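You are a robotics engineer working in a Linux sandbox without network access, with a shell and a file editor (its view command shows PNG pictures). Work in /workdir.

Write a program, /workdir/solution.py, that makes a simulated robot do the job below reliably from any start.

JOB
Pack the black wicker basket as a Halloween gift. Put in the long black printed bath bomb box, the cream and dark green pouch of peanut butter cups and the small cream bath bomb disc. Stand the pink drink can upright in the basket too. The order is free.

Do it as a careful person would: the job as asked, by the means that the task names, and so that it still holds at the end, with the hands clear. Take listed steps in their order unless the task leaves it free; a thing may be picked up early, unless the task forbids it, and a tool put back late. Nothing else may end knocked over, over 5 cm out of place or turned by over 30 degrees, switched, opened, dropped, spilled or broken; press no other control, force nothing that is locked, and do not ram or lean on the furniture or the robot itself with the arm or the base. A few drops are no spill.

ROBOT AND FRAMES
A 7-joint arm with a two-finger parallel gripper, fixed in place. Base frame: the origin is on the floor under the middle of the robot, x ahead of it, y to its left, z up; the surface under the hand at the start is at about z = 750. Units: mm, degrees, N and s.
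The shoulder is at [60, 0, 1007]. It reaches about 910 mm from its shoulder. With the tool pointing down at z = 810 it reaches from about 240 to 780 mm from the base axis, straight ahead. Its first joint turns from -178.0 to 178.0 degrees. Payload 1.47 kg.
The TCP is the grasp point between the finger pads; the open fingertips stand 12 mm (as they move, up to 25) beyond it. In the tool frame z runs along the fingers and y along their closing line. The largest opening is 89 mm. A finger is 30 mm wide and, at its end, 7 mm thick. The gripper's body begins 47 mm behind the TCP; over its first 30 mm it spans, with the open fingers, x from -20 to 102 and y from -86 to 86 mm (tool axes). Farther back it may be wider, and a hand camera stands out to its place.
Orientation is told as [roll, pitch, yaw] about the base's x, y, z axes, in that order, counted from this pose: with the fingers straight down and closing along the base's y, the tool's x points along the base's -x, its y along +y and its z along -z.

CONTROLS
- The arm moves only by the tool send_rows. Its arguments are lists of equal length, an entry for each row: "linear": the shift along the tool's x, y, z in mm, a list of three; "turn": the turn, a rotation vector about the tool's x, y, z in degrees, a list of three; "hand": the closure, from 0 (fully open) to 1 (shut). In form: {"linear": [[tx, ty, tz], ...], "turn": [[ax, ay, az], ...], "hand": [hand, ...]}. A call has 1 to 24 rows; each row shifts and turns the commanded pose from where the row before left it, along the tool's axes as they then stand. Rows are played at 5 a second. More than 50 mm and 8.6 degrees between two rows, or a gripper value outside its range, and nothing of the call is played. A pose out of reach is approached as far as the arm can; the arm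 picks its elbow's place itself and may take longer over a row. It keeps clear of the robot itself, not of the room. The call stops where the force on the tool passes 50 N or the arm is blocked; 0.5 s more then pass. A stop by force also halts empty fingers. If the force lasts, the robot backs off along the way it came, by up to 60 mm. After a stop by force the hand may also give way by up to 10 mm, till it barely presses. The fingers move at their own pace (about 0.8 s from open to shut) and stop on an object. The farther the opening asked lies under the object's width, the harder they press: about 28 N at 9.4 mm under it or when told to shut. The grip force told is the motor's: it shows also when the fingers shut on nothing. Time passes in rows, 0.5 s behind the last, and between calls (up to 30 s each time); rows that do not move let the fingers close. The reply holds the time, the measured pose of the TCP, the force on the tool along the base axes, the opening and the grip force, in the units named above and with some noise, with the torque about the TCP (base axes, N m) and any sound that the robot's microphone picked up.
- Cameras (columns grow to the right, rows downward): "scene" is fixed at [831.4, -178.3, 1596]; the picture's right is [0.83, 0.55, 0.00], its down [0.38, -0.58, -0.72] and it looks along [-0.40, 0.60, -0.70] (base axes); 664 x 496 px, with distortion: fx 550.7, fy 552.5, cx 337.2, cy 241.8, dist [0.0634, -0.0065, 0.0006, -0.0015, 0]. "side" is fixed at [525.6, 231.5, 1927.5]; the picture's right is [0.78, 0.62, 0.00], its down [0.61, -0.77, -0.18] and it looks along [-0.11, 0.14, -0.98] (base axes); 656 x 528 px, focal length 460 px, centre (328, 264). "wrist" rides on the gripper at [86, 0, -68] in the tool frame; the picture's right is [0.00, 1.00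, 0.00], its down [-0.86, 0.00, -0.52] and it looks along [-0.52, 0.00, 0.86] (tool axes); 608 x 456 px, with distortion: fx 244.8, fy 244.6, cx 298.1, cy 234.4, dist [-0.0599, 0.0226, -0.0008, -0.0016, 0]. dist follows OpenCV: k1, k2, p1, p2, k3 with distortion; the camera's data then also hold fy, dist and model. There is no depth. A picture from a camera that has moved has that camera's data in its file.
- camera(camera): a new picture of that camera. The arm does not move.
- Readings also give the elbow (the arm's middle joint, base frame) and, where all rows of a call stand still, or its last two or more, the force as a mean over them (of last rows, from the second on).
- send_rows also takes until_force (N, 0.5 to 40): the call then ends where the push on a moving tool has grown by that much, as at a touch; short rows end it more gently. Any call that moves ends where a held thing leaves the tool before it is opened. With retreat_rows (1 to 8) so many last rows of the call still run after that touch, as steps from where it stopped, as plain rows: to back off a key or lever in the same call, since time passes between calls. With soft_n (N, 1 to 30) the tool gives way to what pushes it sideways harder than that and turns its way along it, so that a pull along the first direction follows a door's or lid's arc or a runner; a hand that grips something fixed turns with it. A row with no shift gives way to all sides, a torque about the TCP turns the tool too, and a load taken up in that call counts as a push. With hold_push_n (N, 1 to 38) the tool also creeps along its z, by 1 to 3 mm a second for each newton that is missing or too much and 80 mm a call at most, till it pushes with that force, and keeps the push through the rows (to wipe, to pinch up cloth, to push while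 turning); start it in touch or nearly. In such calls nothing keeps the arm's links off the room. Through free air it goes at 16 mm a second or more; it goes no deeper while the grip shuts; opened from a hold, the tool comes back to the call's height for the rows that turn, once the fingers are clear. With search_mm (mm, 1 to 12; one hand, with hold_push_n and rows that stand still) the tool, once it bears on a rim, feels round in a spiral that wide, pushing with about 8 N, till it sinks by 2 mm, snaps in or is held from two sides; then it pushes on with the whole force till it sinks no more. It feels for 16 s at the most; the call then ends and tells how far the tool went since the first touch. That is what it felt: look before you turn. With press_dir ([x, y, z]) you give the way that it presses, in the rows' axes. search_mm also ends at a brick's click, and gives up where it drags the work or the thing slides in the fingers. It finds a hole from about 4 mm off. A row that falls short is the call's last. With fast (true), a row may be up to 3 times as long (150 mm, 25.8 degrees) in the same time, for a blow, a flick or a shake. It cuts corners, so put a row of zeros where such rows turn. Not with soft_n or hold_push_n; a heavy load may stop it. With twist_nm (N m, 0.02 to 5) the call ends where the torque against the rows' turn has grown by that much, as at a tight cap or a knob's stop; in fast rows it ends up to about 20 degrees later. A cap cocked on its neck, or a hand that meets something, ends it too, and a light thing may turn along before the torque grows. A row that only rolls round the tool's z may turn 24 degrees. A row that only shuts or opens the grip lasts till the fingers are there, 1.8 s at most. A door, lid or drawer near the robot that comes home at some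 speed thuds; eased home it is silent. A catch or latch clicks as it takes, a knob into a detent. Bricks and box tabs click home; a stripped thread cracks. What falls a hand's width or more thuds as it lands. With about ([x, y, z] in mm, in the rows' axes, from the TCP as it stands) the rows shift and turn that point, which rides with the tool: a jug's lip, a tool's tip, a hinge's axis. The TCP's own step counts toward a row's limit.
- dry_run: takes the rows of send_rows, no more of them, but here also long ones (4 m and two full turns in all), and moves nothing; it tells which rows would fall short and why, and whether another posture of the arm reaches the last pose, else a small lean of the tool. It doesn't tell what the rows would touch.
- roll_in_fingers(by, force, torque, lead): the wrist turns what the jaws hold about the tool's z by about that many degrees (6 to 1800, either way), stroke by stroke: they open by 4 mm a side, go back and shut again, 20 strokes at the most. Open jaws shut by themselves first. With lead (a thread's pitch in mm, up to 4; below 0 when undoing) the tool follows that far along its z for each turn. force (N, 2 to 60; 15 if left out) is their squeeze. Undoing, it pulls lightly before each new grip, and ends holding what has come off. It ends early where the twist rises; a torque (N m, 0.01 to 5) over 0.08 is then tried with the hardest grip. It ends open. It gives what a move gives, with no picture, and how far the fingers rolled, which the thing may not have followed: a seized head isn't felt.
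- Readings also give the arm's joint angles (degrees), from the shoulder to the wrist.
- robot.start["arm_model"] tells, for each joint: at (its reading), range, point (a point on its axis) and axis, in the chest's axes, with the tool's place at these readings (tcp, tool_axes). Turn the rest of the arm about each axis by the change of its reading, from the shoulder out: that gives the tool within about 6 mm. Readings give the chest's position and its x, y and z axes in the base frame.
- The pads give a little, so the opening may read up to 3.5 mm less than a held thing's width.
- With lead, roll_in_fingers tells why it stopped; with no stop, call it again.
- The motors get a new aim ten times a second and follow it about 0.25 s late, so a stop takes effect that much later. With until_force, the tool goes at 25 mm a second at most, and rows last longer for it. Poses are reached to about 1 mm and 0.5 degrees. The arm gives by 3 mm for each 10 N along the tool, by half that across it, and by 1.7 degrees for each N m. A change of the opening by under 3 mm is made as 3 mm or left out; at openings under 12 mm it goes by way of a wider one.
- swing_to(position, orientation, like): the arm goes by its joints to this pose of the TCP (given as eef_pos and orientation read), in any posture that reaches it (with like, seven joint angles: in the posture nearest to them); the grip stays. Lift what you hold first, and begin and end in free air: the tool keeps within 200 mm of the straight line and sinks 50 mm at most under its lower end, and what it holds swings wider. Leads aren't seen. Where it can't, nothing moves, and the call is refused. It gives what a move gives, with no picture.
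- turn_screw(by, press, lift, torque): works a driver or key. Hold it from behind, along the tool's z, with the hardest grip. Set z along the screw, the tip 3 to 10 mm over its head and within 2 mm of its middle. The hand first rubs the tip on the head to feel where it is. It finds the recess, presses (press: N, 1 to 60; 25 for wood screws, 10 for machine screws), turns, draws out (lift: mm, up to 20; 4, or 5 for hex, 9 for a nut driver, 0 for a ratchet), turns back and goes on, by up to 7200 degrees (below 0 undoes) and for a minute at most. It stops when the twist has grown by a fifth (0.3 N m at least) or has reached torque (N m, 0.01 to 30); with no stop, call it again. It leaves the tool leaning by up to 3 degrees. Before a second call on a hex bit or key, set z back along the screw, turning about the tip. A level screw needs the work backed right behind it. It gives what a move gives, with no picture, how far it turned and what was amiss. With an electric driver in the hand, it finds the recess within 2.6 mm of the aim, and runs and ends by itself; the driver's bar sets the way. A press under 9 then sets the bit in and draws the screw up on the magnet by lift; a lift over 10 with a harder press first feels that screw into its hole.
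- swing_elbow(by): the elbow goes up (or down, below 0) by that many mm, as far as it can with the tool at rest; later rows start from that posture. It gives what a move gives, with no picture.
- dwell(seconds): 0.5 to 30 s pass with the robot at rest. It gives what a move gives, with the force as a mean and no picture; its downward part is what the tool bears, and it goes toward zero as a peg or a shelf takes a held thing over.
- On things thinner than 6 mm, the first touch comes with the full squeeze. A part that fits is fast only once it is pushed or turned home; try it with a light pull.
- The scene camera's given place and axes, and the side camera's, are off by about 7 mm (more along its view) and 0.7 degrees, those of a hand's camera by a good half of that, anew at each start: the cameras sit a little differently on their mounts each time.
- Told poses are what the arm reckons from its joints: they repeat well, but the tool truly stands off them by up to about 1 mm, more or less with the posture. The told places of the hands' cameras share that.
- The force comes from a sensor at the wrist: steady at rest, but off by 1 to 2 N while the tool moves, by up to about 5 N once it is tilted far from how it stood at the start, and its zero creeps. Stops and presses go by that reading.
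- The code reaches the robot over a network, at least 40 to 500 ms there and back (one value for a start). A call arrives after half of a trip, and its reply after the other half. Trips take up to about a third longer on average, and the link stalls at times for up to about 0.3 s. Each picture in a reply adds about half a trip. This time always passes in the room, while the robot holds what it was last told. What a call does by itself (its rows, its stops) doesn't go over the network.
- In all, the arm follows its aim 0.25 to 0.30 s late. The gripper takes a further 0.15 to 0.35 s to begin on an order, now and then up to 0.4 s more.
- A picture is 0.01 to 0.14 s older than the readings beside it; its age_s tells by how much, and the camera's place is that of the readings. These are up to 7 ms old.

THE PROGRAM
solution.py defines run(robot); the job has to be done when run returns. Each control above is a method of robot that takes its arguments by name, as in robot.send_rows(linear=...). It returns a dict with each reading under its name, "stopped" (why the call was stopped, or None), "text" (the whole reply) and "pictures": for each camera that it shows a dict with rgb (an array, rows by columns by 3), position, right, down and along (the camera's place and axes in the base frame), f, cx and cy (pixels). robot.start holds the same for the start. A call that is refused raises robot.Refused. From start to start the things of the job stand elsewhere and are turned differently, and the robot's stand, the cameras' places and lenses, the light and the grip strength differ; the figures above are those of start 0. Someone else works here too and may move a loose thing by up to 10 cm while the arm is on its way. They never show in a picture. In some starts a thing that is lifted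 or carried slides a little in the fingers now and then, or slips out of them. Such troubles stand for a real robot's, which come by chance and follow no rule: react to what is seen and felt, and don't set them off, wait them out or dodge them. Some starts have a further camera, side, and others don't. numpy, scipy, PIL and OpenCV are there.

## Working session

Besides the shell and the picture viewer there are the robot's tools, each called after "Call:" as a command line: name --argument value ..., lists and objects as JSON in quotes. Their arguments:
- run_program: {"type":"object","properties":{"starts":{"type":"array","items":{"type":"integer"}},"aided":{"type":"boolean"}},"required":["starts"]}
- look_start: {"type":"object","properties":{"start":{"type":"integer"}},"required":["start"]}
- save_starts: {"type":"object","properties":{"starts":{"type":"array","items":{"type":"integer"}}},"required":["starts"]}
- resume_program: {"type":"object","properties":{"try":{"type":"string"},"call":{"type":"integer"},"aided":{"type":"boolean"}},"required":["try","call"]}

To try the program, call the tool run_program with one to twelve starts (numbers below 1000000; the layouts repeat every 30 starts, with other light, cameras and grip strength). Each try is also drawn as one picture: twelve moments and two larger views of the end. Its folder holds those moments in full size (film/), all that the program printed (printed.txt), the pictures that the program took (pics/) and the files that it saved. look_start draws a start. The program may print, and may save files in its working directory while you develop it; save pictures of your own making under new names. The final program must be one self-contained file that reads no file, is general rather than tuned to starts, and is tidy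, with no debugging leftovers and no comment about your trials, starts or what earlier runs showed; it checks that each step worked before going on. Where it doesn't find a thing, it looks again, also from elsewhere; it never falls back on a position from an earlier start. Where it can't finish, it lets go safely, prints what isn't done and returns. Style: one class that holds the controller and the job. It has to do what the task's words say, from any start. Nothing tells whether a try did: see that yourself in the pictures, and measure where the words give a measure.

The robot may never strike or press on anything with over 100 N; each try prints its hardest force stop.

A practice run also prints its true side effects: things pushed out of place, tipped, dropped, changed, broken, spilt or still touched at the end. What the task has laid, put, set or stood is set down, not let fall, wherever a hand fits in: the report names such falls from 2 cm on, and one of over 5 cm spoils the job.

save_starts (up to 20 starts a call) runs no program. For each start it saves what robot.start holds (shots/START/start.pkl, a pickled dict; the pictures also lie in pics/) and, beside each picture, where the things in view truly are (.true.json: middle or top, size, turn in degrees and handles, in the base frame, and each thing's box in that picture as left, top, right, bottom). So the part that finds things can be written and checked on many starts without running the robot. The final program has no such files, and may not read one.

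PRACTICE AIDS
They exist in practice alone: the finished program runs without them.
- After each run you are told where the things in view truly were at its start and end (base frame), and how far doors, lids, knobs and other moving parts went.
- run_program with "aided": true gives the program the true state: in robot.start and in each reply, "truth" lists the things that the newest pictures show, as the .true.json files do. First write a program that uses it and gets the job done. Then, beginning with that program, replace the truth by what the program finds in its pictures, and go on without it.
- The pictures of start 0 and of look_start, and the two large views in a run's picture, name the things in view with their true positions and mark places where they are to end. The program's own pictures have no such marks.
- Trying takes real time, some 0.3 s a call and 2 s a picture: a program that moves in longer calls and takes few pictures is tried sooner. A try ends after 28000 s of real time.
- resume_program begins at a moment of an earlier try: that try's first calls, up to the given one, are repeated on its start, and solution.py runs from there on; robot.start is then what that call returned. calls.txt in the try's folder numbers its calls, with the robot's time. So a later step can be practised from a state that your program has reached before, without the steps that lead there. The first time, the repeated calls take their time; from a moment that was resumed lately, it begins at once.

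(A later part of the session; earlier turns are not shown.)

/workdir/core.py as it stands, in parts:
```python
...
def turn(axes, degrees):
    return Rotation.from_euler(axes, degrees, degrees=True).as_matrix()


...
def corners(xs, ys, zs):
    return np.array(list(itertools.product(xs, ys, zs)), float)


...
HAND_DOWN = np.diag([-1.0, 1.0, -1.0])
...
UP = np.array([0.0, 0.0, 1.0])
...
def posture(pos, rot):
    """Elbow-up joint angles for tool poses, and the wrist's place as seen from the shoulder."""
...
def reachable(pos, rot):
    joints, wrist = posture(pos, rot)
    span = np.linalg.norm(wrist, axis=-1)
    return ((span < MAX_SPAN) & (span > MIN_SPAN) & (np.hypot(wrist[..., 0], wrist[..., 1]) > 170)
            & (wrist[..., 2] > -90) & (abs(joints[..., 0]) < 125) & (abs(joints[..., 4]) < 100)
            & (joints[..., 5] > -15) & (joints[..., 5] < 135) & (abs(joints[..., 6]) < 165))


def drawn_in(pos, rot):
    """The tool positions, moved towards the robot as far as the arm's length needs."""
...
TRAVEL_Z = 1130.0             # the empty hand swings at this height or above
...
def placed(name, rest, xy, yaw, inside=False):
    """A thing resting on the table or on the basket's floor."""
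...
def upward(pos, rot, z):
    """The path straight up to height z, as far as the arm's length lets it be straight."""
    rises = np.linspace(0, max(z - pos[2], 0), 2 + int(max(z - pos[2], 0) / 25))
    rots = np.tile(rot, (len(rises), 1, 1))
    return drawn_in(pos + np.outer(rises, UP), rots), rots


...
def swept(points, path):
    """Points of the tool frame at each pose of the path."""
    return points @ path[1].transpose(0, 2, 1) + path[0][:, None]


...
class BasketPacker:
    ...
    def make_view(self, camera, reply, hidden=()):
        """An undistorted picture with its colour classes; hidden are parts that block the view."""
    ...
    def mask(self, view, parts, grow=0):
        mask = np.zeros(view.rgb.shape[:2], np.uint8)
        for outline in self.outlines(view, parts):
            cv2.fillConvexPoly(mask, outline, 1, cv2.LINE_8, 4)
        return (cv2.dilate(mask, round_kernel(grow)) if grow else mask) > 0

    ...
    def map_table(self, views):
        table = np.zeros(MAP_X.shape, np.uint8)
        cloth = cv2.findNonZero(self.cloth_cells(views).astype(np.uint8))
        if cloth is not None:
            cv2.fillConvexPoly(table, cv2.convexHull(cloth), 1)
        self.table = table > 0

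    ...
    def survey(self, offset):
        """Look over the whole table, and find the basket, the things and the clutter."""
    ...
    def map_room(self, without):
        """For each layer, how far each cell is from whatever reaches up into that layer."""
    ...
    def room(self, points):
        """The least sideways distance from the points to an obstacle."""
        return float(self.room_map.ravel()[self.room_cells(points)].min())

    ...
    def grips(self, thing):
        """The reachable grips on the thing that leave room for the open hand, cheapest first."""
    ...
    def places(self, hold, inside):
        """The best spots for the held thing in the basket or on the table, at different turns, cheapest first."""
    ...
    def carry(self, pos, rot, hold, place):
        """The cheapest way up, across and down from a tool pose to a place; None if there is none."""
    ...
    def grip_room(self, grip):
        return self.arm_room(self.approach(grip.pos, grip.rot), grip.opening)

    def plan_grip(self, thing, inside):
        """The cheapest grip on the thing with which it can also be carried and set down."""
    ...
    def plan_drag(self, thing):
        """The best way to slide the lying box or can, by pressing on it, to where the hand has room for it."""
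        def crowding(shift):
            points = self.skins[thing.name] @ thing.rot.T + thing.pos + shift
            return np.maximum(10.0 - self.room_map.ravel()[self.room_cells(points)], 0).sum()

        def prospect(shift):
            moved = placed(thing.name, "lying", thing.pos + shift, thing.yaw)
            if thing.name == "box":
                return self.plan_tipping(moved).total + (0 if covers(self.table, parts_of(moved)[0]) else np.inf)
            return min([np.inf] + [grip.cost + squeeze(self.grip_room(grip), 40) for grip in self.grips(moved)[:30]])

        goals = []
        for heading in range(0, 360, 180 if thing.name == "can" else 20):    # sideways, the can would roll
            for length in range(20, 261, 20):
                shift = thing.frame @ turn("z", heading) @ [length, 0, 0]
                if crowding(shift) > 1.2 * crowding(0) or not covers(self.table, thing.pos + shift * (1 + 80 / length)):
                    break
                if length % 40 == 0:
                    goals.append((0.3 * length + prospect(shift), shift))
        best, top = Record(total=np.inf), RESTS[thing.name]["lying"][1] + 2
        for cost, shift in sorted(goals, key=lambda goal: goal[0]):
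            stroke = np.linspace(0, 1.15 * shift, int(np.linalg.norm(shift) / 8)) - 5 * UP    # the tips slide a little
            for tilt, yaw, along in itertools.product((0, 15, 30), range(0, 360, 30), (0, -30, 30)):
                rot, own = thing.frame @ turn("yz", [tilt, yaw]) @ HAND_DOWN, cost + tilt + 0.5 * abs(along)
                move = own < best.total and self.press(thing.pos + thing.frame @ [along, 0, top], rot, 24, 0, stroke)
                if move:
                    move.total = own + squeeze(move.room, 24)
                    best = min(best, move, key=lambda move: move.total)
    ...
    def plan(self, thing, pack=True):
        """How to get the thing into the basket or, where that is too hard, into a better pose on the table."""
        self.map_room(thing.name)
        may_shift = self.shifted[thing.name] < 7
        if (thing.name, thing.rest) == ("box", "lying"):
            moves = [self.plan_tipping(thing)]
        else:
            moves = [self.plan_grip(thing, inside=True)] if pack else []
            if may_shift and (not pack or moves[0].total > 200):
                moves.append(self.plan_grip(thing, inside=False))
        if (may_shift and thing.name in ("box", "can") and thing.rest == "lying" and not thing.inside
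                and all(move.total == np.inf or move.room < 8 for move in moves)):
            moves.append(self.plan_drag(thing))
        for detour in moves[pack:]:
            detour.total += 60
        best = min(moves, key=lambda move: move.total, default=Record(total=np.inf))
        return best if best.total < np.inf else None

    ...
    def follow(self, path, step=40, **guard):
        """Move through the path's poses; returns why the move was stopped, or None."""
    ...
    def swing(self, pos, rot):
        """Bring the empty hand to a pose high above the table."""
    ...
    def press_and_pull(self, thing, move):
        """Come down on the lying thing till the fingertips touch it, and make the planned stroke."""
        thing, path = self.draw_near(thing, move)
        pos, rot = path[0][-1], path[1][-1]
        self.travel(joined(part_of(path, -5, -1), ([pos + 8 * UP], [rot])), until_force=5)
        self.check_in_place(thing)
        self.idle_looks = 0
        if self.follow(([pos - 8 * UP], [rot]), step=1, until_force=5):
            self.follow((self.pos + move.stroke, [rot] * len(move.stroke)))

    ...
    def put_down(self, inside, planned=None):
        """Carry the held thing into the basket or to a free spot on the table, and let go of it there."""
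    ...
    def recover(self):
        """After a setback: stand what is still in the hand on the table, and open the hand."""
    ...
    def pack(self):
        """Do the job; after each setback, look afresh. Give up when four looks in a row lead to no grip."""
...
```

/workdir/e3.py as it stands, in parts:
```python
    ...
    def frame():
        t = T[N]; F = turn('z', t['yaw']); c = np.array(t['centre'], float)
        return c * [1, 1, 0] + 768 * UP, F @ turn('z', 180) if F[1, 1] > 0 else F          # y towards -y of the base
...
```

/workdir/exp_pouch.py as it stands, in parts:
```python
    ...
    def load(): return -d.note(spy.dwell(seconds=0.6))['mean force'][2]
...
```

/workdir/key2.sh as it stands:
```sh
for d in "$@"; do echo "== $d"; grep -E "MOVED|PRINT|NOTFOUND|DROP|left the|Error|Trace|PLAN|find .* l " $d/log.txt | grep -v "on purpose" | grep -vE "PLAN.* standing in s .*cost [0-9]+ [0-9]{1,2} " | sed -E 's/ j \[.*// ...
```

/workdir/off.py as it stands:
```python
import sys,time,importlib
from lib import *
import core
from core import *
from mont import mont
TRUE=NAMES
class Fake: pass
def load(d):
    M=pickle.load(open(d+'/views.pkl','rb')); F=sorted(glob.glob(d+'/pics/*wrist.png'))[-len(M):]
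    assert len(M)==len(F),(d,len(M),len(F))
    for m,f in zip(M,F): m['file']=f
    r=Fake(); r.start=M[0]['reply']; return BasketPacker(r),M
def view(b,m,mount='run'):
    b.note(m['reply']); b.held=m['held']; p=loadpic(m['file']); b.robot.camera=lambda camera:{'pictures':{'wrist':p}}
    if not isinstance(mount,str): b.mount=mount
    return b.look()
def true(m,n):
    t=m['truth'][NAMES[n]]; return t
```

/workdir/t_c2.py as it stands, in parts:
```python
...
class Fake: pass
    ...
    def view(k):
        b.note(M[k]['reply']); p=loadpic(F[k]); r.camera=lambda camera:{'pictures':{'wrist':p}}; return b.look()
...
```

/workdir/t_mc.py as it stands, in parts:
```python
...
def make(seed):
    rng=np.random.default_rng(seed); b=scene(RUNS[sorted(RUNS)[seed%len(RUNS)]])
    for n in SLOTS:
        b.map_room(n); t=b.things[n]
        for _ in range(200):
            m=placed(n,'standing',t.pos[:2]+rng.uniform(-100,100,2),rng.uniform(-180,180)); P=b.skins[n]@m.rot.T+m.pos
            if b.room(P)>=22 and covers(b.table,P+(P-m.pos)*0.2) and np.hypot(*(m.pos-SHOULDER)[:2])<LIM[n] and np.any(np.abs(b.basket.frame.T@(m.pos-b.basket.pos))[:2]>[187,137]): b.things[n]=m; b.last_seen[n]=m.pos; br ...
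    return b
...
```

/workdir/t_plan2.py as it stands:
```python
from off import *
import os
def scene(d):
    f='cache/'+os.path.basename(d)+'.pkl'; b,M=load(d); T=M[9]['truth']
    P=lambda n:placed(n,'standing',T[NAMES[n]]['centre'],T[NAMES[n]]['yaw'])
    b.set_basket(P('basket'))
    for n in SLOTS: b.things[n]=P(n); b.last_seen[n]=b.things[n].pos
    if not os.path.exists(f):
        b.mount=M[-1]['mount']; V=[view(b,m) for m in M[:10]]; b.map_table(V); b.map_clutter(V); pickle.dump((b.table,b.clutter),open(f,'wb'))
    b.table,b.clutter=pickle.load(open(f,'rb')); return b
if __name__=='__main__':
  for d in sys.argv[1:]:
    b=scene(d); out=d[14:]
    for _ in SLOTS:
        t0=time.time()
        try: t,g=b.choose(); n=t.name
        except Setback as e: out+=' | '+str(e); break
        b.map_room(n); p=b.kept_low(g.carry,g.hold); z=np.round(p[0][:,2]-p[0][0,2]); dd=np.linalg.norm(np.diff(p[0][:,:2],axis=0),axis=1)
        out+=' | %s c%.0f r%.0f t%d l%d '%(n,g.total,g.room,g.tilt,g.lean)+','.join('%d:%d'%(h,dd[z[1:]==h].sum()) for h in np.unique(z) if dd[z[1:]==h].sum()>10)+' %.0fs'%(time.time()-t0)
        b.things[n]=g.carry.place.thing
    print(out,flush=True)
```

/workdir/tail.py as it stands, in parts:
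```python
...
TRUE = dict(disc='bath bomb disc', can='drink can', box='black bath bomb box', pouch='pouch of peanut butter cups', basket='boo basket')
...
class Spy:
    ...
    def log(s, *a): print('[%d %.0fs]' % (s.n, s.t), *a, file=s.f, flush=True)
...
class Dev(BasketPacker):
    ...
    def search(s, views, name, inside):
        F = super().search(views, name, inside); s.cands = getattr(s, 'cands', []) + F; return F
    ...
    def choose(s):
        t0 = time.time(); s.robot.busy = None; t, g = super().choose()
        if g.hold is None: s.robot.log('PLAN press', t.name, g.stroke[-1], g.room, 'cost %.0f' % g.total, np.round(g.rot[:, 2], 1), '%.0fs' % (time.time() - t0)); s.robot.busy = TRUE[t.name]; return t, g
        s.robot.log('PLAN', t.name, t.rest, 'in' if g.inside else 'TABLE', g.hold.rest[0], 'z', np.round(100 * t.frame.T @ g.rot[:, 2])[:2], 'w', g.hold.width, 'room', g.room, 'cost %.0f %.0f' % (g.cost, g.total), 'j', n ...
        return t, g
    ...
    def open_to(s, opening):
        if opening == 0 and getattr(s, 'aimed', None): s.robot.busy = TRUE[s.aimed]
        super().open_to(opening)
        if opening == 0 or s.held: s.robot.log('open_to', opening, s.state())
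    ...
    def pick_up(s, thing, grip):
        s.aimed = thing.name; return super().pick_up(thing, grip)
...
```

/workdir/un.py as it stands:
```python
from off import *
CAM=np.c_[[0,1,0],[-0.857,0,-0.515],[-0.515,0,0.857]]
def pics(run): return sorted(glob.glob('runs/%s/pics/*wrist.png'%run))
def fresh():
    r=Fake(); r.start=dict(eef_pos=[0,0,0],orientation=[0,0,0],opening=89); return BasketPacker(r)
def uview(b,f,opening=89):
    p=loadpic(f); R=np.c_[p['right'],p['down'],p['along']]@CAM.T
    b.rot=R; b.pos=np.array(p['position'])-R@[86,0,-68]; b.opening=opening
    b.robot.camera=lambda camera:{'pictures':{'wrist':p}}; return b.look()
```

```bash
cd /workdir; cat /tmp/bash_jobs.1000/7af007112e13/stdout; grep -c TABLE mc.txt; grep -E "r[0-9] " mc.txt | cut -c1-150 | head -20
```

```text
      2 FAIL
    118 OK
FAIL 1 | disc c49 r14 | stuck | can c23 r31 | stuck | pouch c83 r98 | stuck | ry the bath bomb box box r640 y114
FAIL 30 | disc c34 r35 | stuck | can c25 r27 | stuck | pouch c27 r98 | stuck | ry the bath bomb box box r745 y-78
0
OK 14 | disc c203 r3 | box c53 r98 | can c67 r57 | pouch c31 r98 9s
OK 17 | disc c149 r3 | box c103 r96 | can c63 r31 | pouch c114 r98 14s
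OK 80 | disc c151 r2 | box c48 r57 | can c73 r26 | pouch c74 r86 16s
OK 81 | disc c41 r17 | box c109 r34 | can c165 r6 | pouch c117 r98 18s
OK 91 | can c34 r23 | disc c219 r3 | box c58 r90 | pouch c58 r78 18s
OK 108 | disc c201 r3 | box c109 r85 | can c43 r81 | pouch c30 r98 8s
OK 116 | disc c147 r9 | box c39 r98 | can c65 r30 | pouch c39 r98 14s
```

```bash
cd /workdir; cat > t_mc2.py <<'E'
from t_mc import *
np.set_printoptions(precision=0,suppress=True)
ims=[]
for seed in (1,30):
    b=make(seed); ims.append(top(b)); t,g=b.choose(); b.things[t.name]=g.carry.place.thing
    box=b.things['box']; b.map_room('box'); G=b.grips(box); print(seed,len(G),'rooms',[round(b.grip_room(g)) for g in G[:10]],'places',len(b.places(G[0].hold,True)),len(b.places(G[0].hold,False)))
    g=G[0]; load=b.skins['box']@g.hold.rot.T+g.hold.pos
    for p in b.places(g.hold,True)+b.places(g.hold,False):
        up=upward(g.pos,g.rot,1030); print('  ',round(p.cost),b.carry(g.pos,g.rot,g.hold,p).cost,'rise room',b.room(swept(load,up)[2:]),posture(g.pos,g.rot)[0],posture(p.pos,p.rot)[0])
cv2.imwrite('v/a.png',np.hstack(ims))
E
python3 t_mc2.py
```

```text
Traceback (most recent call last):
  File "/workdir/t_mc2.py", line 5, in <module>
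    b=make(seed); ims.append(top(b)); t,g=b.choose(); b.things[t.name]=g.carry.place.thing
                             ^^^
NameError: name 'top' is not defined
```

View /workdir/v/a.png

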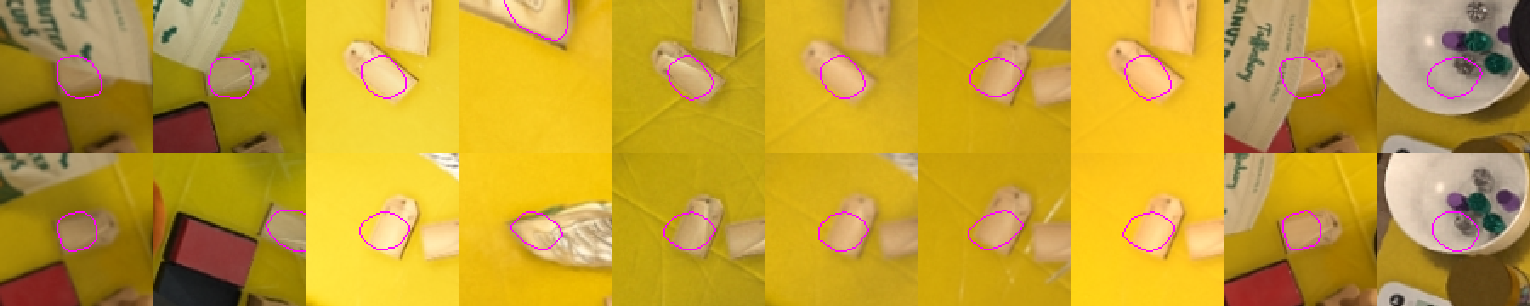

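```bash
cd /workdir; sed -i '1a from st import top' t_mc2.py; python3 t_mc2.py
```

```text
1 1018 rooms [0, 0, 0, 0, 0, 0, 0, 0, 0, 0] places 4 4
   15 inf rise room 26.0 [-23.  41.  -0.  81.   0.  58.  66.] [-23.   3.  -0. 137.   0.  40.  76.]
   26 inf rise room 26.0 [-23.  41.  -0.  81.   0.  58.  66.] [ -24.    3.   -0.  137.    0.   40. -105.]
   41 inf rise room 26.0 [-23.  41.  -0.  81.   0.  58.  66.] [-23.   4.  -0. 136.   0.  40.  67.]
   46 inf rise room 26.0 [-23.  41.  -0.  81.   0.  58.  66.] [ -23.    4.   -0.  136.    0.   40. -113.]
   38 inf rise room 26.0 [-23.  41.  -0.  81.   0.  58.  66.] [-14.  50.  -0.  65.   0.  65.  86.]
   39 inf rise room 26.0 [-23.  41.  -0.  81.   0.  58.  66.] [-12.  55.  -0.  57.   0.  68. -92.]
   40 inf rise room 26.0 [-23.  41.  -0.  81.   0.  58.  66.] [-10.  54.  -0.  59.   0.  67.  70.]
   42 inf rise room 26.0 [-23.  41.  -0.  81.   0.  58.  66.] [-11.  63.  -0.  42.   0.  75.  49.]
30 479 rooms [0, 0, 0, 0, 0, 0, 0, 0, 0, 0] places 4 4
   39 0.0 rise room 23.0 [ 44.  64.   0.  43. -10.  66.  84.] [ 40.  17.   0. 119.  14.  45. -96.]
   40 0.0 rise room 23.0 [ 44.  64.   0.  43. -10.  66.  84.] [ 47.  18.   0. 116. -13.  48. 109.]
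   70 0.1666666666666666 rise room 23.0 [ 44.  64.   0.  43. -10.  66.  84.] [ 37.  14.   0. 124.  15.  42. -91.]
   71 2.6666666666666656 rise room 23.0 [ 44.  64.   0.  43. -10.  66.  84.] [ 44.  17.   0. 119. -13.  49. 116.]
   87 inf rise room 23.0 [ 44.  64.   0.  43. -10.  66.  84.] [ 74.  30.   0. 102.  -9.  40.  40.]
   87 inf rise room 23.0 [ 44.  64.   0.  43. -10.  66.  84.] [71. 38.  0. 89. -3. 43. 13.]
   91 inf rise room 23.0 [ 44.  64.   0.  43. -10.  66.  84.] [ 78.  34.   0.  95. -11.  47.  65.]
   98 inf rise room 23.0 [ 44.  64.   0.  43. -10.  66.  84.] [  73.   42.    0.   78.    9.   66. -131.]
```

View /workdir/v/a.png

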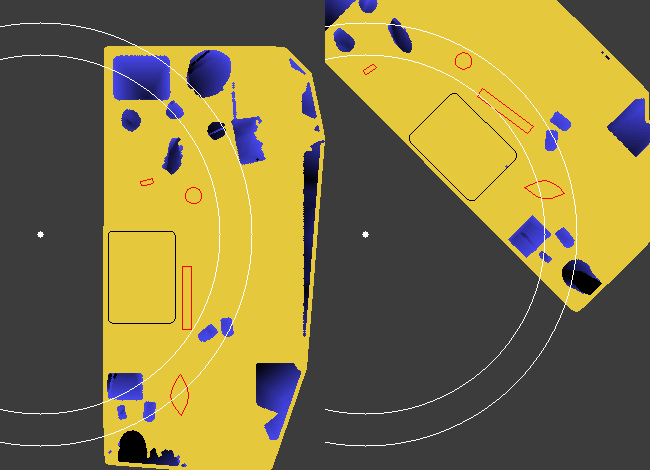

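```bash
cd /workdir; python3 - <<'E'
import glob,re
for f in sorted(glob.glob('runs/0[3-5]*/log.txt')):
    st=f.split('/')[1]
    if int(st[:3])<38: continue
    L=open(f).read().split('\n'); name=None
    for i,l in enumerate(L):
        m=re.search(r'PLAN (?:uv \[.*?\] )?(\w+) ',l)
        if m: name=m[1]
        if 'open_to 0' in l: t0=int(re.match(r'\[\d+ (\d+)',l)[1]); z0=float(re.search(r'tcp \[\s*\S+\s+\S+\s+([\d.]+)',l)[1])
        if 'STOP' in l and 'left the tool' in l:
            t=int(re.match(r'\[\d+ (\d+)',l)[1]); z=float(re.search(r'tool \[\S+ \S+ ([\d.]+)',l)[1])
            nx=next((x for x in L[i:] if re.search('(find|NOTFOUND) '+name,x)),''); m=re.search(r'(find|NOTFOUND) \w+ (\w( in)?)',nx)
            print(st[:3]+'_'+st[9:],name,'%ds'%(t-t0),'h%d'%(z-z0),m and (m[2] if m[1]=='find' else 'LOST'),end=' | ')
E
```

```text
Traceback (most recent call last):
  File "<stdin>", line 12, in <module>
  File "<stdin>", line 12, in <genexpr>
TypeError: can only concatenate str (not "NoneType") to str
```

```bash
cd /workdir; cat > slips.py <<'E'
import glob,re
for f in sorted(glob.glob('runs/0[3-9]*/log.txt')):
    st=f.split('/')[1]
    if int(st[:3])<38: continue
    L=open(f).read().split('\n'); name=None
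    for i,l in enumerate(L):
        m=re.search(r'PLAN (?:uv \[.*?\] )?(\w+) ',l)
        if m: name=m[1]
        if 'open_to 0' in l: t0=int(re.match(r'\[\d+ (\d+)',l)[1]); z0=float(re.search(r'tcp \[\s*\S+\s+\S+\s+([\d.]+)',l)[1])
        if name and 'STOP' in l and 'left the tool' in l:
            t=int(re.match(r'\[\d+ (\d+)',l)[1]); z=float(re.search(r'tool \[\S+ \S+ ([\d.]+)',l)[1])
            nx=next((x for x in L[i:] if re.search('(find|NOTFOUND) '+name,x)),''); m=re.search(r'(find|NOTFOUND) \w+ (\w( in)?)',nx)
            print(st[:3]+'_'+st[9:],name,'%ds'%(t-t0),'h%d'%(z-z0),m and (m[2] if m[1]=='find' else 'LOST'),end=' | ')
E
python3 slips.py; cat e2.py | head -60
```

```text
043_1 pouch 5s h39 s | 043_20 pouch 4s h120 s | 045_103 pouch 5s h252 s | 045_103 pouch 3s h52 None | 045_104 can 8s h56 l | 045_104 pouch 4s h152 s | 045_106 box 12s h192 l | 045_106 box 13s h208 l | 045_107 disc 5s h240 LOST | 045_109 can 3s h54 l | 048_112 disc 5s h241 l | 050_205 can 4s h42 s | 056_341 disc 4s h79 l | 056_343 can 6s h128 s | 056_351 pouch 2s h105 s | 056_357 disc 3s h150 s | 056_357 disc 5s h147 l | 056_357 can 5s h240 l | 056_357 box 9s h52 s | 056_357 can 4s h57 l | 056_357 can 7s h84 l | 
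VARIANT = dict(lean=0, skew=25, dz=2, off=5)
def run(robot):
    spy = Spy(robot); d = Dev(spy); T = spy.th; N = spy.busy = TRUE['pouch']; opn = lambda o: BasketPacker.open_to(d, o); V = Record(**VARIANT)
    def go(pos, rot, **k): return d.follow((drawn_in(np.array([pos]), rot[None]), [rot]), **k)
    out = []
    def st(tag):
        L = BasketPacker.load(d)
        out.append('%s o%.1f L%.1f b%.0f' % (tag, d.opening, L, (sq @ (r0.T if tag == 'closed' else d.rot.T) @ (d.pos - T[N]['centre']))[2] if 0 else d.pos[2] - T[N]['centre'][2])); return L
    try:
        t = T[N]; F = turn('z', t['yaw']); p = np.array(t['centre']) * [1, 1, 0] + (TABLE_Z + 177 + V.dz) * UP
        for tilt in range(30, 46, 5):
            opts = [(F @ turn('xz', [a * V.lean, y + b * V.skew]) @ turn('y', c * tilt) @ HAND_DOWN, F @ turn('z', y + b * V.skew) @ turn('y', c * tilt) @ HAND_DOWN)
                    for y in (0, 180) for a in (1, -1) for b in (1, -1) for c in ((1, -1) if tilt < 12 else (1,))]
            shifted = lambda r: p + V.off * F[:, 1]; opts = [o for o in opts if reachable(shifted(o[0]), o[0])]
            if opts: break
        else: VARIANT['lean'] += 4; return run(robot)
        out.append('tilt %d %s' % (tilt, VARIANT))
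        r0, sq = min(opts, key=lambda o: np.linalg.norm(posture(p, o[0])[1]) + 0.05 * abs(posture(p, o[0])[0][6]))
        p = shifted(r0); path = backward(upward(p, r0, TRAVEL_Z)); d.swing(path[0][0], r0); d.travel(part_of(path, 0, -3)); d.travel(part_of(path, -3, None), until_force=5); spy.camera(camera='wrist')
        opn(0); st('closed'); spy.camera(camera='wrist')
        inward = -unit((p - SHOULDER) * [1, 1, 0]); go(p + 45 * UP, r0, step=13); st('lift')
        q = p + 90 * inward; go(q + 150 * UP, sq, step=28); st('high'); spy.dwell(seconds=6); go(q + 230 * UP, sq, step=28); go(q + 150 * UP, sq, step=28); go(p + 60 * UP, sq, step=14); st('back')
        q = d.pos.copy(); d.follow(([q * [1, 1, 0] + 917 * UP], [sq]), step=3, until_force=3); st('down'); opn(89); go(d.pos + 50 * UP, sq, step=13); L = st('up')
        spy.log('RES', 'HOOK' if L > 1.2 else 'free', *out)
    except Exception as e: spy.log('RES FAIL', repr(e)[:60], *out)
```

```bash
cd /workdir; python3 - <<'E'
s=open('core.py').read()
def rep(a,b):
    global s
    assert s.count(a)==1,(s.count(a),a)
    s=s.replace(a,b)
rep('''"""The best way to slide the lying box or can, by pressing on it, to where the hand has room for it."""''','''"""The best way to slide the box or the lying can, by pressing on it, to where the hand has room for it."""
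        lies_flat = (thing.name, thing.rest) == ("box", "lying")
''')
rep("""            moved = placed(thing.name, "lying", thing.pos + shift, thing.yaw)
            if thing.name == "box":
""","""            moved = placed(thing.name, thing.rest, thing.pos + shift, thing.yaw)
            if lies_flat:
""")
rep("""range(0, 360, 180 if thing.name == "can" else 20):    # sideways, the can would roll""","""range(0, 360, 20 if lies_flat else 180):    # sideways, it would roll or topple""")
rep("""RESTS[thing.name]["lying"][1] + 2""","""RESTS[thing.name][thing.rest][1] + 2""")
rep("""        if (may_shift and thing.name in ("box", "can") and thing.rest == "lying" and not thing.inside
                and all(move.total == np.inf or move.room < 8 for move in moves)):
""","""        may_drag = not thing.inside and (thing.name == "box" or (thing.name, thing.rest) == ("can", "lying"))
        if may_shift and may_drag and all(move.total == np.inf or move.room < 8 for move in moves):
""")
rep('''"""Come down on the lying thing till''','''"""Come down on the thing till''')
open('core.py','w').write(s)
E
awk 'length>120{print FILENAME": "FNR": "length}' core.py; export OMP_NUM_THREADS=1 OPENBLAS_NUM_THREADS=1; cat > t_mc3.py <<'E'
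from t_mc import *
np.set_printoptions(precision=1,suppress=True)
for seed in (1,30):
    b=make(seed); t0=time.time(); g=b.plan(b.things['box']); print(seed,g and (g.total,g.room,g.stroke[-5],g.rot[:,2],g.rot[:,1]),time.time()-t0)
E
python3 t_mc3.py
cat > wall.py <<'E'

def run(robot):
    spy = Spy(robot); d = Dev(spy); t0 = time.time()
    import builtins
    globals()['print'] = lambda *a, **k: builtins.print(*a, **k) if k else (spy.log('PRINT', *a), builtins.print(*[str(x)[:90] for x in a]))
    try:
        d.map_table([d.make_view(c, spy.start) for c in spy.start['pictures']]); d.survey(0); B = d.basket; box = d.things['box']; d.map_room('box')
        def places(hold, inside):
            out = []
            for spin in (0, 180):
                t = placed('box', 'standing', B.pos + B.frame @ [0, 230, 0], B.yaw + spin); rot = t.rot @ hold.rot.T
                out.append(Record(cost=0, pos=t.pos - rot @ hold.pos, rot=rot, thing=t))
            return out
        d.places = places; g = d.plan_grip(box, False); d.pick_up(box, g); d.put_down(False, g.carry); del d.places
        rot = min((B.frame @ turn('zx', [0, 0]) @ turn('z', a) @ turn('y', 0) @ HAND_DOWN for a in (90, -90)), key=lambda r: abs(posture(B.pos, r)[0][6]))
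        rot = B.frame @ turn('x', 14) @ B.frame.T @ rot
        at = lambda v, z: (B.pos + B.frame @ [0, v, 0]) * [1, 1, 0] + z * UP
        d.recover(); d.swing(drawn_in(at(290, TRAVEL_Z), rot), rot); BasketPacker.open_to(d, 60)
        rot2 = B.frame @ turn('x', -25) @ turn('z', 90) @ HAND_DOWN
        if abs(posture(at(290, 800), rot2)[0][6]) > 90 or not reachable(at(290, 800), rot2): rot2 = rot
        d.follow((drawn_in(np.array([at(300, 900), at(300, 790)]), np.array([rot, rot])), [rot, rot]), until_force=5)
        d.follow(([at(134 + 36 + GAP + 17, 790)], [rot]), step=6); d.follow(([at(280, 800)], [rot]), step=10); d.recover()
        spy.camera(camera='scene'); spy.log('DROP', 'box at', B.frame.T @ (spy.th[TRUE['box']]['centre'] - B.pos), spy.th[TRUE['box']])
        d.handled.clear(); d.pack()
    except Exception: spy.log(traceback.format_exc()); builtins.print(traceback.format_exc()[-300:])
    pickle.dump(spy.views, open('views.pkl', 'wb'))
GAP = 25
E
cat core.py tail.py wall.py > solution.py
```

```text
1 (np.float64(158.7270697830619), np.float64(30.0), array([   0.4, -184. ,   -5. ]), array([ 0.3,  0. , -1. ]), array([ 0., -1.,  0.])) 20.646485567092896
30 None 8.391207695007324
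```

Call:
run_program --starts '[237,248,249]' --aided true

```text
start 237: the program ran to its end; ended at 60 s after 34 calls; force stops 0; side effects: none; picture: runs/057_start237/film.png
truly, at the start (base frame, mm): black bath bomb box middle [696.0, 176.0, 804.0], turned -114.0 degrees; boo basket middle [415.0, 80.0, 846.0], turned 90.0 degrees; pouch of peanut butter cups middle [571.0, -294.0, 847.0], turned 21.0 degrees; drink can middle [461.0, 367.0, 807.0], turned -90.0 degrees; basket top [415.0, 80.0, 756.0], turned 90.0 degrees; bath bomb disc middle [593.0, 356.0, 773.0], turned -44.0 degrees
truly, at the end (base frame, mm): black bath bomb box middle [645.0, 104.0, 804.0], turned -90.0 degrees; boo basket middle [415.0, 80.0, 846.0], turned 90.0 degrees; pouch of peanut butter cups middle [571.0, -294.0, 847.0], turned 21.0 degrees; drink can middle [461.0, 367.0, 807.0], turned -90.0 degrees; basket top [415.0, 80.0, 756.0], turned 90.0 degrees; bath bomb disc middle [593.0, 356.0, 773.0], turned -44.0 degrees; wooden gift tag middle [680.0, -150.0, 752.0], turned 40.0 degrees; wooden gift tag middle [760.0, -125.0, 752.0], turned 98.0 degrees
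truly, parts that move: bath bomb box flap turns from 0 (shut) to 150 (open) degrees: 0 at the start, 0 to 0 on the way, 0 at the end; pumpkin lamp button slides from 0 (shut) to 2 (open) mm: -0 at the start, -0 to -0 on the way, -0 at the end
 line 1228, in put_down
    self.travel(part_of(path, 2, None), step=28)
    ~~~~~~~~~~~^^^^^^^^^^^^^^^^^^^^^^^^^^^^^^^^^
  File "solution.py", line 1123, in travel
    raise Setback(stop)
<run_path>.Setback: stopped in row 7: the held thing left the tool; the commanded pose is now the measured one

start 248: the program ran to its end; ended at 573 s after 243 calls; force stops 0; side effects: none; picture: runs/057_start248/film.png
truly, at the start (base frame, mm): black bath bomb box middle [790.0, -140.0, 804.0], turned 37.0 degrees; boo basket middle [415.0, -120.0, 846.0], turned 90.0 degrees; pouch of peanut butter cups middle [384.0, -402.0, 847.0], turned 171.0 degrees; drink can middle [394.0, 344.0, 807.0], turned -123.0 degrees; basket top [415.0, -120.0, 756.0], turned 90.0 degrees; bath bomb disc middle [337.0, 226.0, 773.0], turned 41.0 degrees
truly, at the end (base frame, mm): black bath bomb box middle [391.0, -110.0, 810.0], turned -99.0 degrees; boo basket middle [408.0, -120.0, 846.0], turned 90.0 degrees; pouch of peanut butter cups middle [447.0, -190.0, 847.0]; drink can middle [471.0, -54.0, 813.0], turned 178.0 degrees; basket top [408.0, -120.0, 756.0], turned 90.0 degrees; bath bomb disc middle [357.0, -44.0, 779.0], turned 90.0 degrees; bath bomb box flap middle [372.0, -236.0, 809.0], turned to -0.0 degrees (shut 0.0, open 150.0)
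truly, parts that move: bath bomb box flap turns from 0 (shut) to 150 (open) degrees: 0 at the start, 0 to 0 on the way, -0 at the end; ink pad lid turns from 0 (shut) to 180 (open) degrees: 180 at the start, 180 to 180 on the way, 180 at the end
Setback: the bath bomb box is not where it was.
Setback: the bath bomb box had to be moved on the table first.
The basket is packed.

start 249: the program ran to its end; ended at 60 s after 34 calls; force stops 0; side effects: none; picture: runs/057_start249/film.png
truly, at the start (base frame, mm): black bath bomb box middle [657.0, -483.0, 804.0], turned 49.0 degrees; boo basket middle [350.0, -237.0, 846.0], turned 45.0 degrees; pouch of peanut butter cups middle [184.0, -627.0, 847.0], turned 175.0 degrees; drink can middle [711.0, -135.0, 807.0], turned 10.0 degrees; basket top [350.0, -237.0, 756.0], turned 45.0 degrees; bath bomb disc middle [466.0, 22.0, 773.0], turned 152.0 degrees
truly, at the end (base frame, mm): black bath bomb box middle [512.0, -399.0, 804.0], turned 45.0 degrees; boo basket middle [350.0, -237.0, 846.0], turned 45.0 degrees; pouch of peanut butter cups middle [184.0, -627.0, 847.0], turned 175.0 degrees; drink can middle [711.0, -135.0, 807.0], turned 10.0 degrees; basket top [350.0, -237.0, 756.0], turned 45.0 degrees; bath bomb disc middle [466.0, 22.0, 773.0], turned 152.0 degrees; bath bomb box flap middle [601.0, -310.0, 803.0], turned to 0.0 degrees (shut 0.0, open 150.0); wooden gift tag middle [375.0, -587.0, 752.0], turned -5.0 degrees; wooden gift tag middle [449.0, -626.0, 752.0], turned 53.0 degrees
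truly, parts that move: bath bomb box flap turns from 0 (shut) to 150 (open) degrees: 0 at the start, 0 to 0 on the way, 0 at the end; pumpkin lamp button slides from 0 (shut) to 2 (open) mm: -0 at the start, -0 to -0 on the way, -0 at the end
line 1228, in put_down
    self.travel(part_of(path, 2, None), step=28)
    ~~~~~~~~~~~^^^^^^^^^^^^^^^^^^^^^^^^^^^^^^^^^
  File "solution.py", line 1123, in travel
    raise Setback(stop)
<run_path>.Setback: stopped in row 10: the held thing left the tool; the commanded pose is now the measured one
```

```bash
cd /workdir; for r in 237 249; do grep -E "open_to|LOW|STOP|PLAN|MOVED" runs/057_start$r/log.txt | sed -E 's/\.0\b//g; s/ +/ /g; s/ j \[[^]]*\]//' | cut -c1-150; tail -4 runs/057_start$r/calls.txt | tr '\n' ';'; echo; done; grep -E "open_to|LOW|STOP|PLAN|MOVED|DROP|PRINT|find box|refit 1 box" runs/057_start248/log.txt | sed -E 's/ bare.*ERR/ ERR/; s/\.0\b//g; s/ +/ /g; s/ j \[[^]]*\]//' | cut -c1-140 | head -36
```

```text
[32 57s] open_to 0 tcp [693.9 173.7 830.2] open 35.3 gf 28 | at [696, 176, 804] tilt 0 slide [3. 1. 0.2]
[32 57s] LOW 35:106
[34 60s] STOP send_rows row 7: the held thing left the tool [643, 80.6, 884.7] [-0.4, 0.3, -0.1] open 0
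31 54.9 s camera;32 56.9 s send_rows;33 58.1 s send_rows;34 60.3 s send_rows;
[32 56s] open_to 0 tcp [ 655.7 -481.3 831.4] open 35.2 gf 26 | at [661, -486, 806] tilt 15 slide [-0.2 0.2 0.4]
[32 56s] LOW 44:166
[34 60s] STOP send_rows row 10: the held thing left the tool [511.6, -397.3, 885.4] [-0.4, -0.5, 0.2] open 23.7
31 53.4 s camera;32 55.5 s send_rows;33 56.9 s send_rows;34 59.9 s send_rows;
[22 30s] find box s [ 790. -139.] y37 q0.64-0.02 ERR [0.4 1.1] yaw 0 tilt 0 z 804 belief 0.61 next 0.20 standing [797.3 453.7]
[26 47s] refit 1 box s [ 793. -136.] y37 q0.90-0.04 ERR [4.4 1.1] yaw 0 tilt 0 z 804 shift 4 turn 0
[32 55s] open_to 0 tcp [ 789.5 -139.4 830.6] open 35.1 gf 27 | at [790, -140, 804] tilt 0 slide [-0.1 0.6 0.6]
[32 55s] LOW 34:148
[37 70s] STOP send_rows row 23: FORCE [643.4, -116.6, 830.9] [0.1, -0.1, 0.5] open 35.1
[38 71s] open_to 50 tcp [ 642.9 -115.9 830.8] open 50.3 gf 0 | at [644, -118, 804] tilt 0 slide [ 1.9 -1. 1.3]
[45 101s] MOVED boo basket [415, -120, 846] 90 -> [408, -120, 846] 90 0 tcp [624.5, -118.3, 789.6]
[50 112s] DROP box at [ 0. 187. -18.] {'name': 'black bath bomb box', 'centre': [600, -118, 804], 'size': [252, 36, 108], 'yaw': -89, 'tilt'
[72 139s] find box s [ 597. -118.] y91 q0.73-0.10 ERR [0.1 3. ] yaw 0 tilt 0 z 804 belief 0.74 next 0.20 standing [798. 454.9]
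[72 139s] PLAN disc standing in s z [0. 9.] w 50 room 22 cost 10 21 2s
[82 169s] open_to 0 tcp [336.3 225.6 781.3] open 50 gf 27 | at [336, 225, 773] tilt 0 slide [0.2 0.6 0.8]
[82 169s] LOW 41:27 141:26 151:26 201:26 241:171
[88 190s] STOP send_rows row 18: FORCE [357.8, -43.5, 787.6] [-0.3, -0.2, 1.1] open 50
[89 191s] open_to 64 tcp [357.8 -43.5 787.6] open 64.4 gf 0 | at [357, -44, 779] tilt 0 slide [-0.8 0.5 1.2]
[96 205s] PLAN box standing in s z [-17. 49.] w 36 room 6 cost 111 348 117s
[100 242s] refit 1 box s [ 581. -130.] y92 q0.81-0.30 ERR [-11.8 19.2] yaw 1 tilt 0 z 804 shift 20 turn 1
[100 242s] PRINT Setback: the bath bomb box is not where it was.
[128 288s] find box s [ 597. -119.] y91 q0.77-0.11 ERR [-0.9 3.1] yaw 0 tilt 0 z 804 belief 0.78 next 0.19 lying [ 577. -119.5]
[128 288s] PLAN press box [ 6.6 -275.9 35. ] 34 cost 142 [ 0. 0. -1.] 29s
[132 325s] refit 1 box s [ 592. -118.] y92 q0.67-0.10 ERR [0.2 8.1] yaw 1 tilt 0 z 804 shift 5 turn 1
[135 334s] STOP send_rows row 16: FORCE [593.3, -119.3, 881.4] [-0.2, 0.3, 1.4] open 24.4
[137 342s] PRINT Setback: the bath bomb box had to be moved on the table first.
[165 388s] find box s [ 604. -390.] y91 q0.59-0.03 ERR [1. 1.] yaw 0 tilt 0 z 804 belief 0.58 next 0.20 standing [797.3 453.7]
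[165 388s] PLAN box standing in s z [0. 0.] w 36 room 58 cost 5 37 2s
[169 406s] refit 1 box s [ 606. -397.] y90 q0.91-0.04 ERR [-6. -1.] yaw -1 tilt 0 z 804 shift 7 turn -0
[175 415s] open_to 0 tcp [ 605.9 -390. 830.1] open 35.1 gf 26 | at [605, -391, 804] tilt 0 slide [1. 0.9 0.1]
[175 415s] LOW 191:163 241:194
[181 436s] STOP send_rows row 18: FORCE [391.1, -109.5, 836.4] [0.1, 0.5, 0.6] open 35.1
[182 437s] open_to 50 tcp [ 391.1 -109.5 836.3] open 50.3 gf 0 | at [391, -110, 810] tilt 0 slide [0.6 0.2 0.3]
[189 450s] PLAN can standing in s z [24. 24.] w 66 room 60 cost 10 58 8s
[199 474s] open_to 0 tcp [392.3 343.4 834.8] open 65.5 gf 27 | at [394, 344, 807] tilt 0 slide [1.4 0.8 0.8]
[199 474s] LOW 61:179 101:24 141:24 241:189
[206 498s] STOP send_rows row 18: FORCE [468.9, -52.6, 840.9] [-0.2, 0, -1.9] open 65.5
[207 499s] open_to 80 tcp [469. -52.6 841. ] open 79.9 gf 0 | at [471, -54, 813] tilt 0 slide [2.1 0.9 1.3]
[214 512s] PLAN pouch standing in s z [0. 0.] w 2 room 34 cost 5 25 1s
[224 530s] open_to 0 tcp [ 382.6 -400.4 927.5] open 1.5 gf 24 | at [385, -400, 845] tilt None slide [ 2.3 -0.7 3. ]
```

```bash
cd /workdir; cat > t_l1.py <<'E'
from un import *
out=[]
for run in ('045_start110','045_start100','045_start107'):
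    b,M=load('runs/'+run); b.mount=M[-1]['mount']; t=M[-1]['truth'][NAMES['pouch']]; c=np.array(t['centre']); print(run,t)
    V=[view(b,m) for m in M[-12:]]
    def sc(v):
        m=b.mask(v,[corners((-70,70),(-70,70),(0,))+c]); return (m&v.free).sum()*((m&v.free).sum()/(m.sum()+1))**3
    row=[]
    for v in sorted(V,key=lambda v:-sc(v))[:4]:
        q=v.project@(c-v.eye); x,y=(q[:2]/q[2]).astype(int); x=np.clip(x,95,513); y=np.clip(y,85,371); row.append(v.rgb[y-85:y+85,x-95:x+95])
    out.append(np.hstack(row))
cv2.imwrite('v/a.png',cv2.resize(np.vstack(out),None,fx=1.7,fy=1.7,interpolation=cv2.INTER_CUBIC)[...,::-1])
E
python3 t_l1.py; cat exp_pouch.py | head -50; grep -l -E "find pouch l|NOTFOUND pouch l" runs/*/log.txt
```

```text
045_start110 {'name': 'pouch of peanut butter cups', 'centre': [662.0, -11.0, 773.0], 'corners': [[633.0, -135.0, 750.0], [782.0, -22.0, 793.0], [689.0, 105.0, 794.0], [537.0, 3.0, 751.0]], 'top_z': 827.0}
045_start100 {'name': 'pouch of peanut butter cups', 'centre': [447.0, -447.0, 775.0], 'corners': [[371.0, -369.0, 785.0], [368.0, -546.0, 766.0], [516.0, -539.0, 754.0], [516.0, -352.0, 780.0]], 'top_z': 819.0}
045_start107 {'name': 'pouch of peanut butter cups', 'centre': [684.0, 267.0, 784.0], 'corners': [[671.0, 148.0, 793.0], [797.0, 237.0, 781.0], [708.0, 385.0, 781.0], [598.0, 255.0, 792.0]], 'top_z': 843.0}

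def run(robot):
    spy = Spy(robot); d = Dev(spy); T = spy.th; spy.busy = TRUE['pouch']
    d.clutter = np.zeros(MAP_X.shape, np.float32); d.mount = np.zeros(6); opn = lambda o: BasketPacker.open_to(d, o)
    for az in (-45, 45):
        if TRUE['pouch'] in T: break
        d.swing(*viewpoint(bearing(d.pos) + az, 450, 1230, 33)); d.look()
    t = T[TRUE['pouch']]; p = placed('pouch', 'standing', t['centre'], t['yaw'])
    def load(): return -d.note(spy.dwell(seconds=0.6))['mean force'][2]
    def go(pos, rot, **k): return d.follow(([pos], [rot]), **k)
    def free(pos, rot, zero):
        go(pos + 65 * UP, rot, step=13); v = load() - zero
        if v > 1: go(pos, rot, step=13)
        return v < 1
    try:
        g = [g for g in d.grips(p) if g.lean == 0][0]; rot = g.rot; xy = g.pos * [1, 1, 0]
        d.swing(*[a[0] for a in d.approach(g.pos, rot)]); opn(89); go(xy + 1020 * UP, rot); zero = load(); spy.log('tilt', g.tilt)
        for h in HEIGHTS:
            pos = xy + (750 + h) * UP; go(pos, rot, step=20); opn(0); o = d.opening
            s1 = go(pos + 100 * UP, rot, step=20); go(pos + 100 * UP + 60 * rot[:, 1], rot, step=25); go(pos + 100 * UP, rot, step=25); w = load() - zero; d.look(); c = T[TRUE['pouch']]['centre']
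            go(pos + 30 * UP, rot, step=20); go(pos - 10 * UP, rot, step=3, until_force=3); pos = d.pos; res = 'stuck'
            opn(89)
            if free(pos, rot, zero): res = 'free'
            elif go(pos - 20 * UP, rot, step=5) or free(pos, rot, zero): res = 'push20'
            elif go(pos - 40 * UP, rot, step=5) or free(pos, rot, zero): res = 'push40'
            elif go(pos, turn('z', 25) @ rot) or go(pos, turn('z', -25) @ rot) or go(pos, rot) or free(pos, rot, zero): res = 'roll'
            elif go(pos + 30 * rot[:, 1], rot, step=8) or go(pos - 30 * rot[:, 1], rot, step=8) or go(pos, rot, step=8) or free(pos, rot, zero): res = 'side'
            d.look(); c2 = T[TRUE['pouch']]['centre']; spy.log('RES h', h, 'open %.1f w %.1f hang %.0f down %.0f' % (o, w, 947 - c[2], pos[2] - 750), res, c2)
            if res == 'stuck' or c2[2] < 825: break
            xy = (np.array(c2) + rot[:, 0] * 0) * [1, 1, 0]
    except Exception: spy.log(traceback.format_exc())
runs/007_start15/log.txt
runs/045_start107/log.txt
runs/045_start110/log.txt
```

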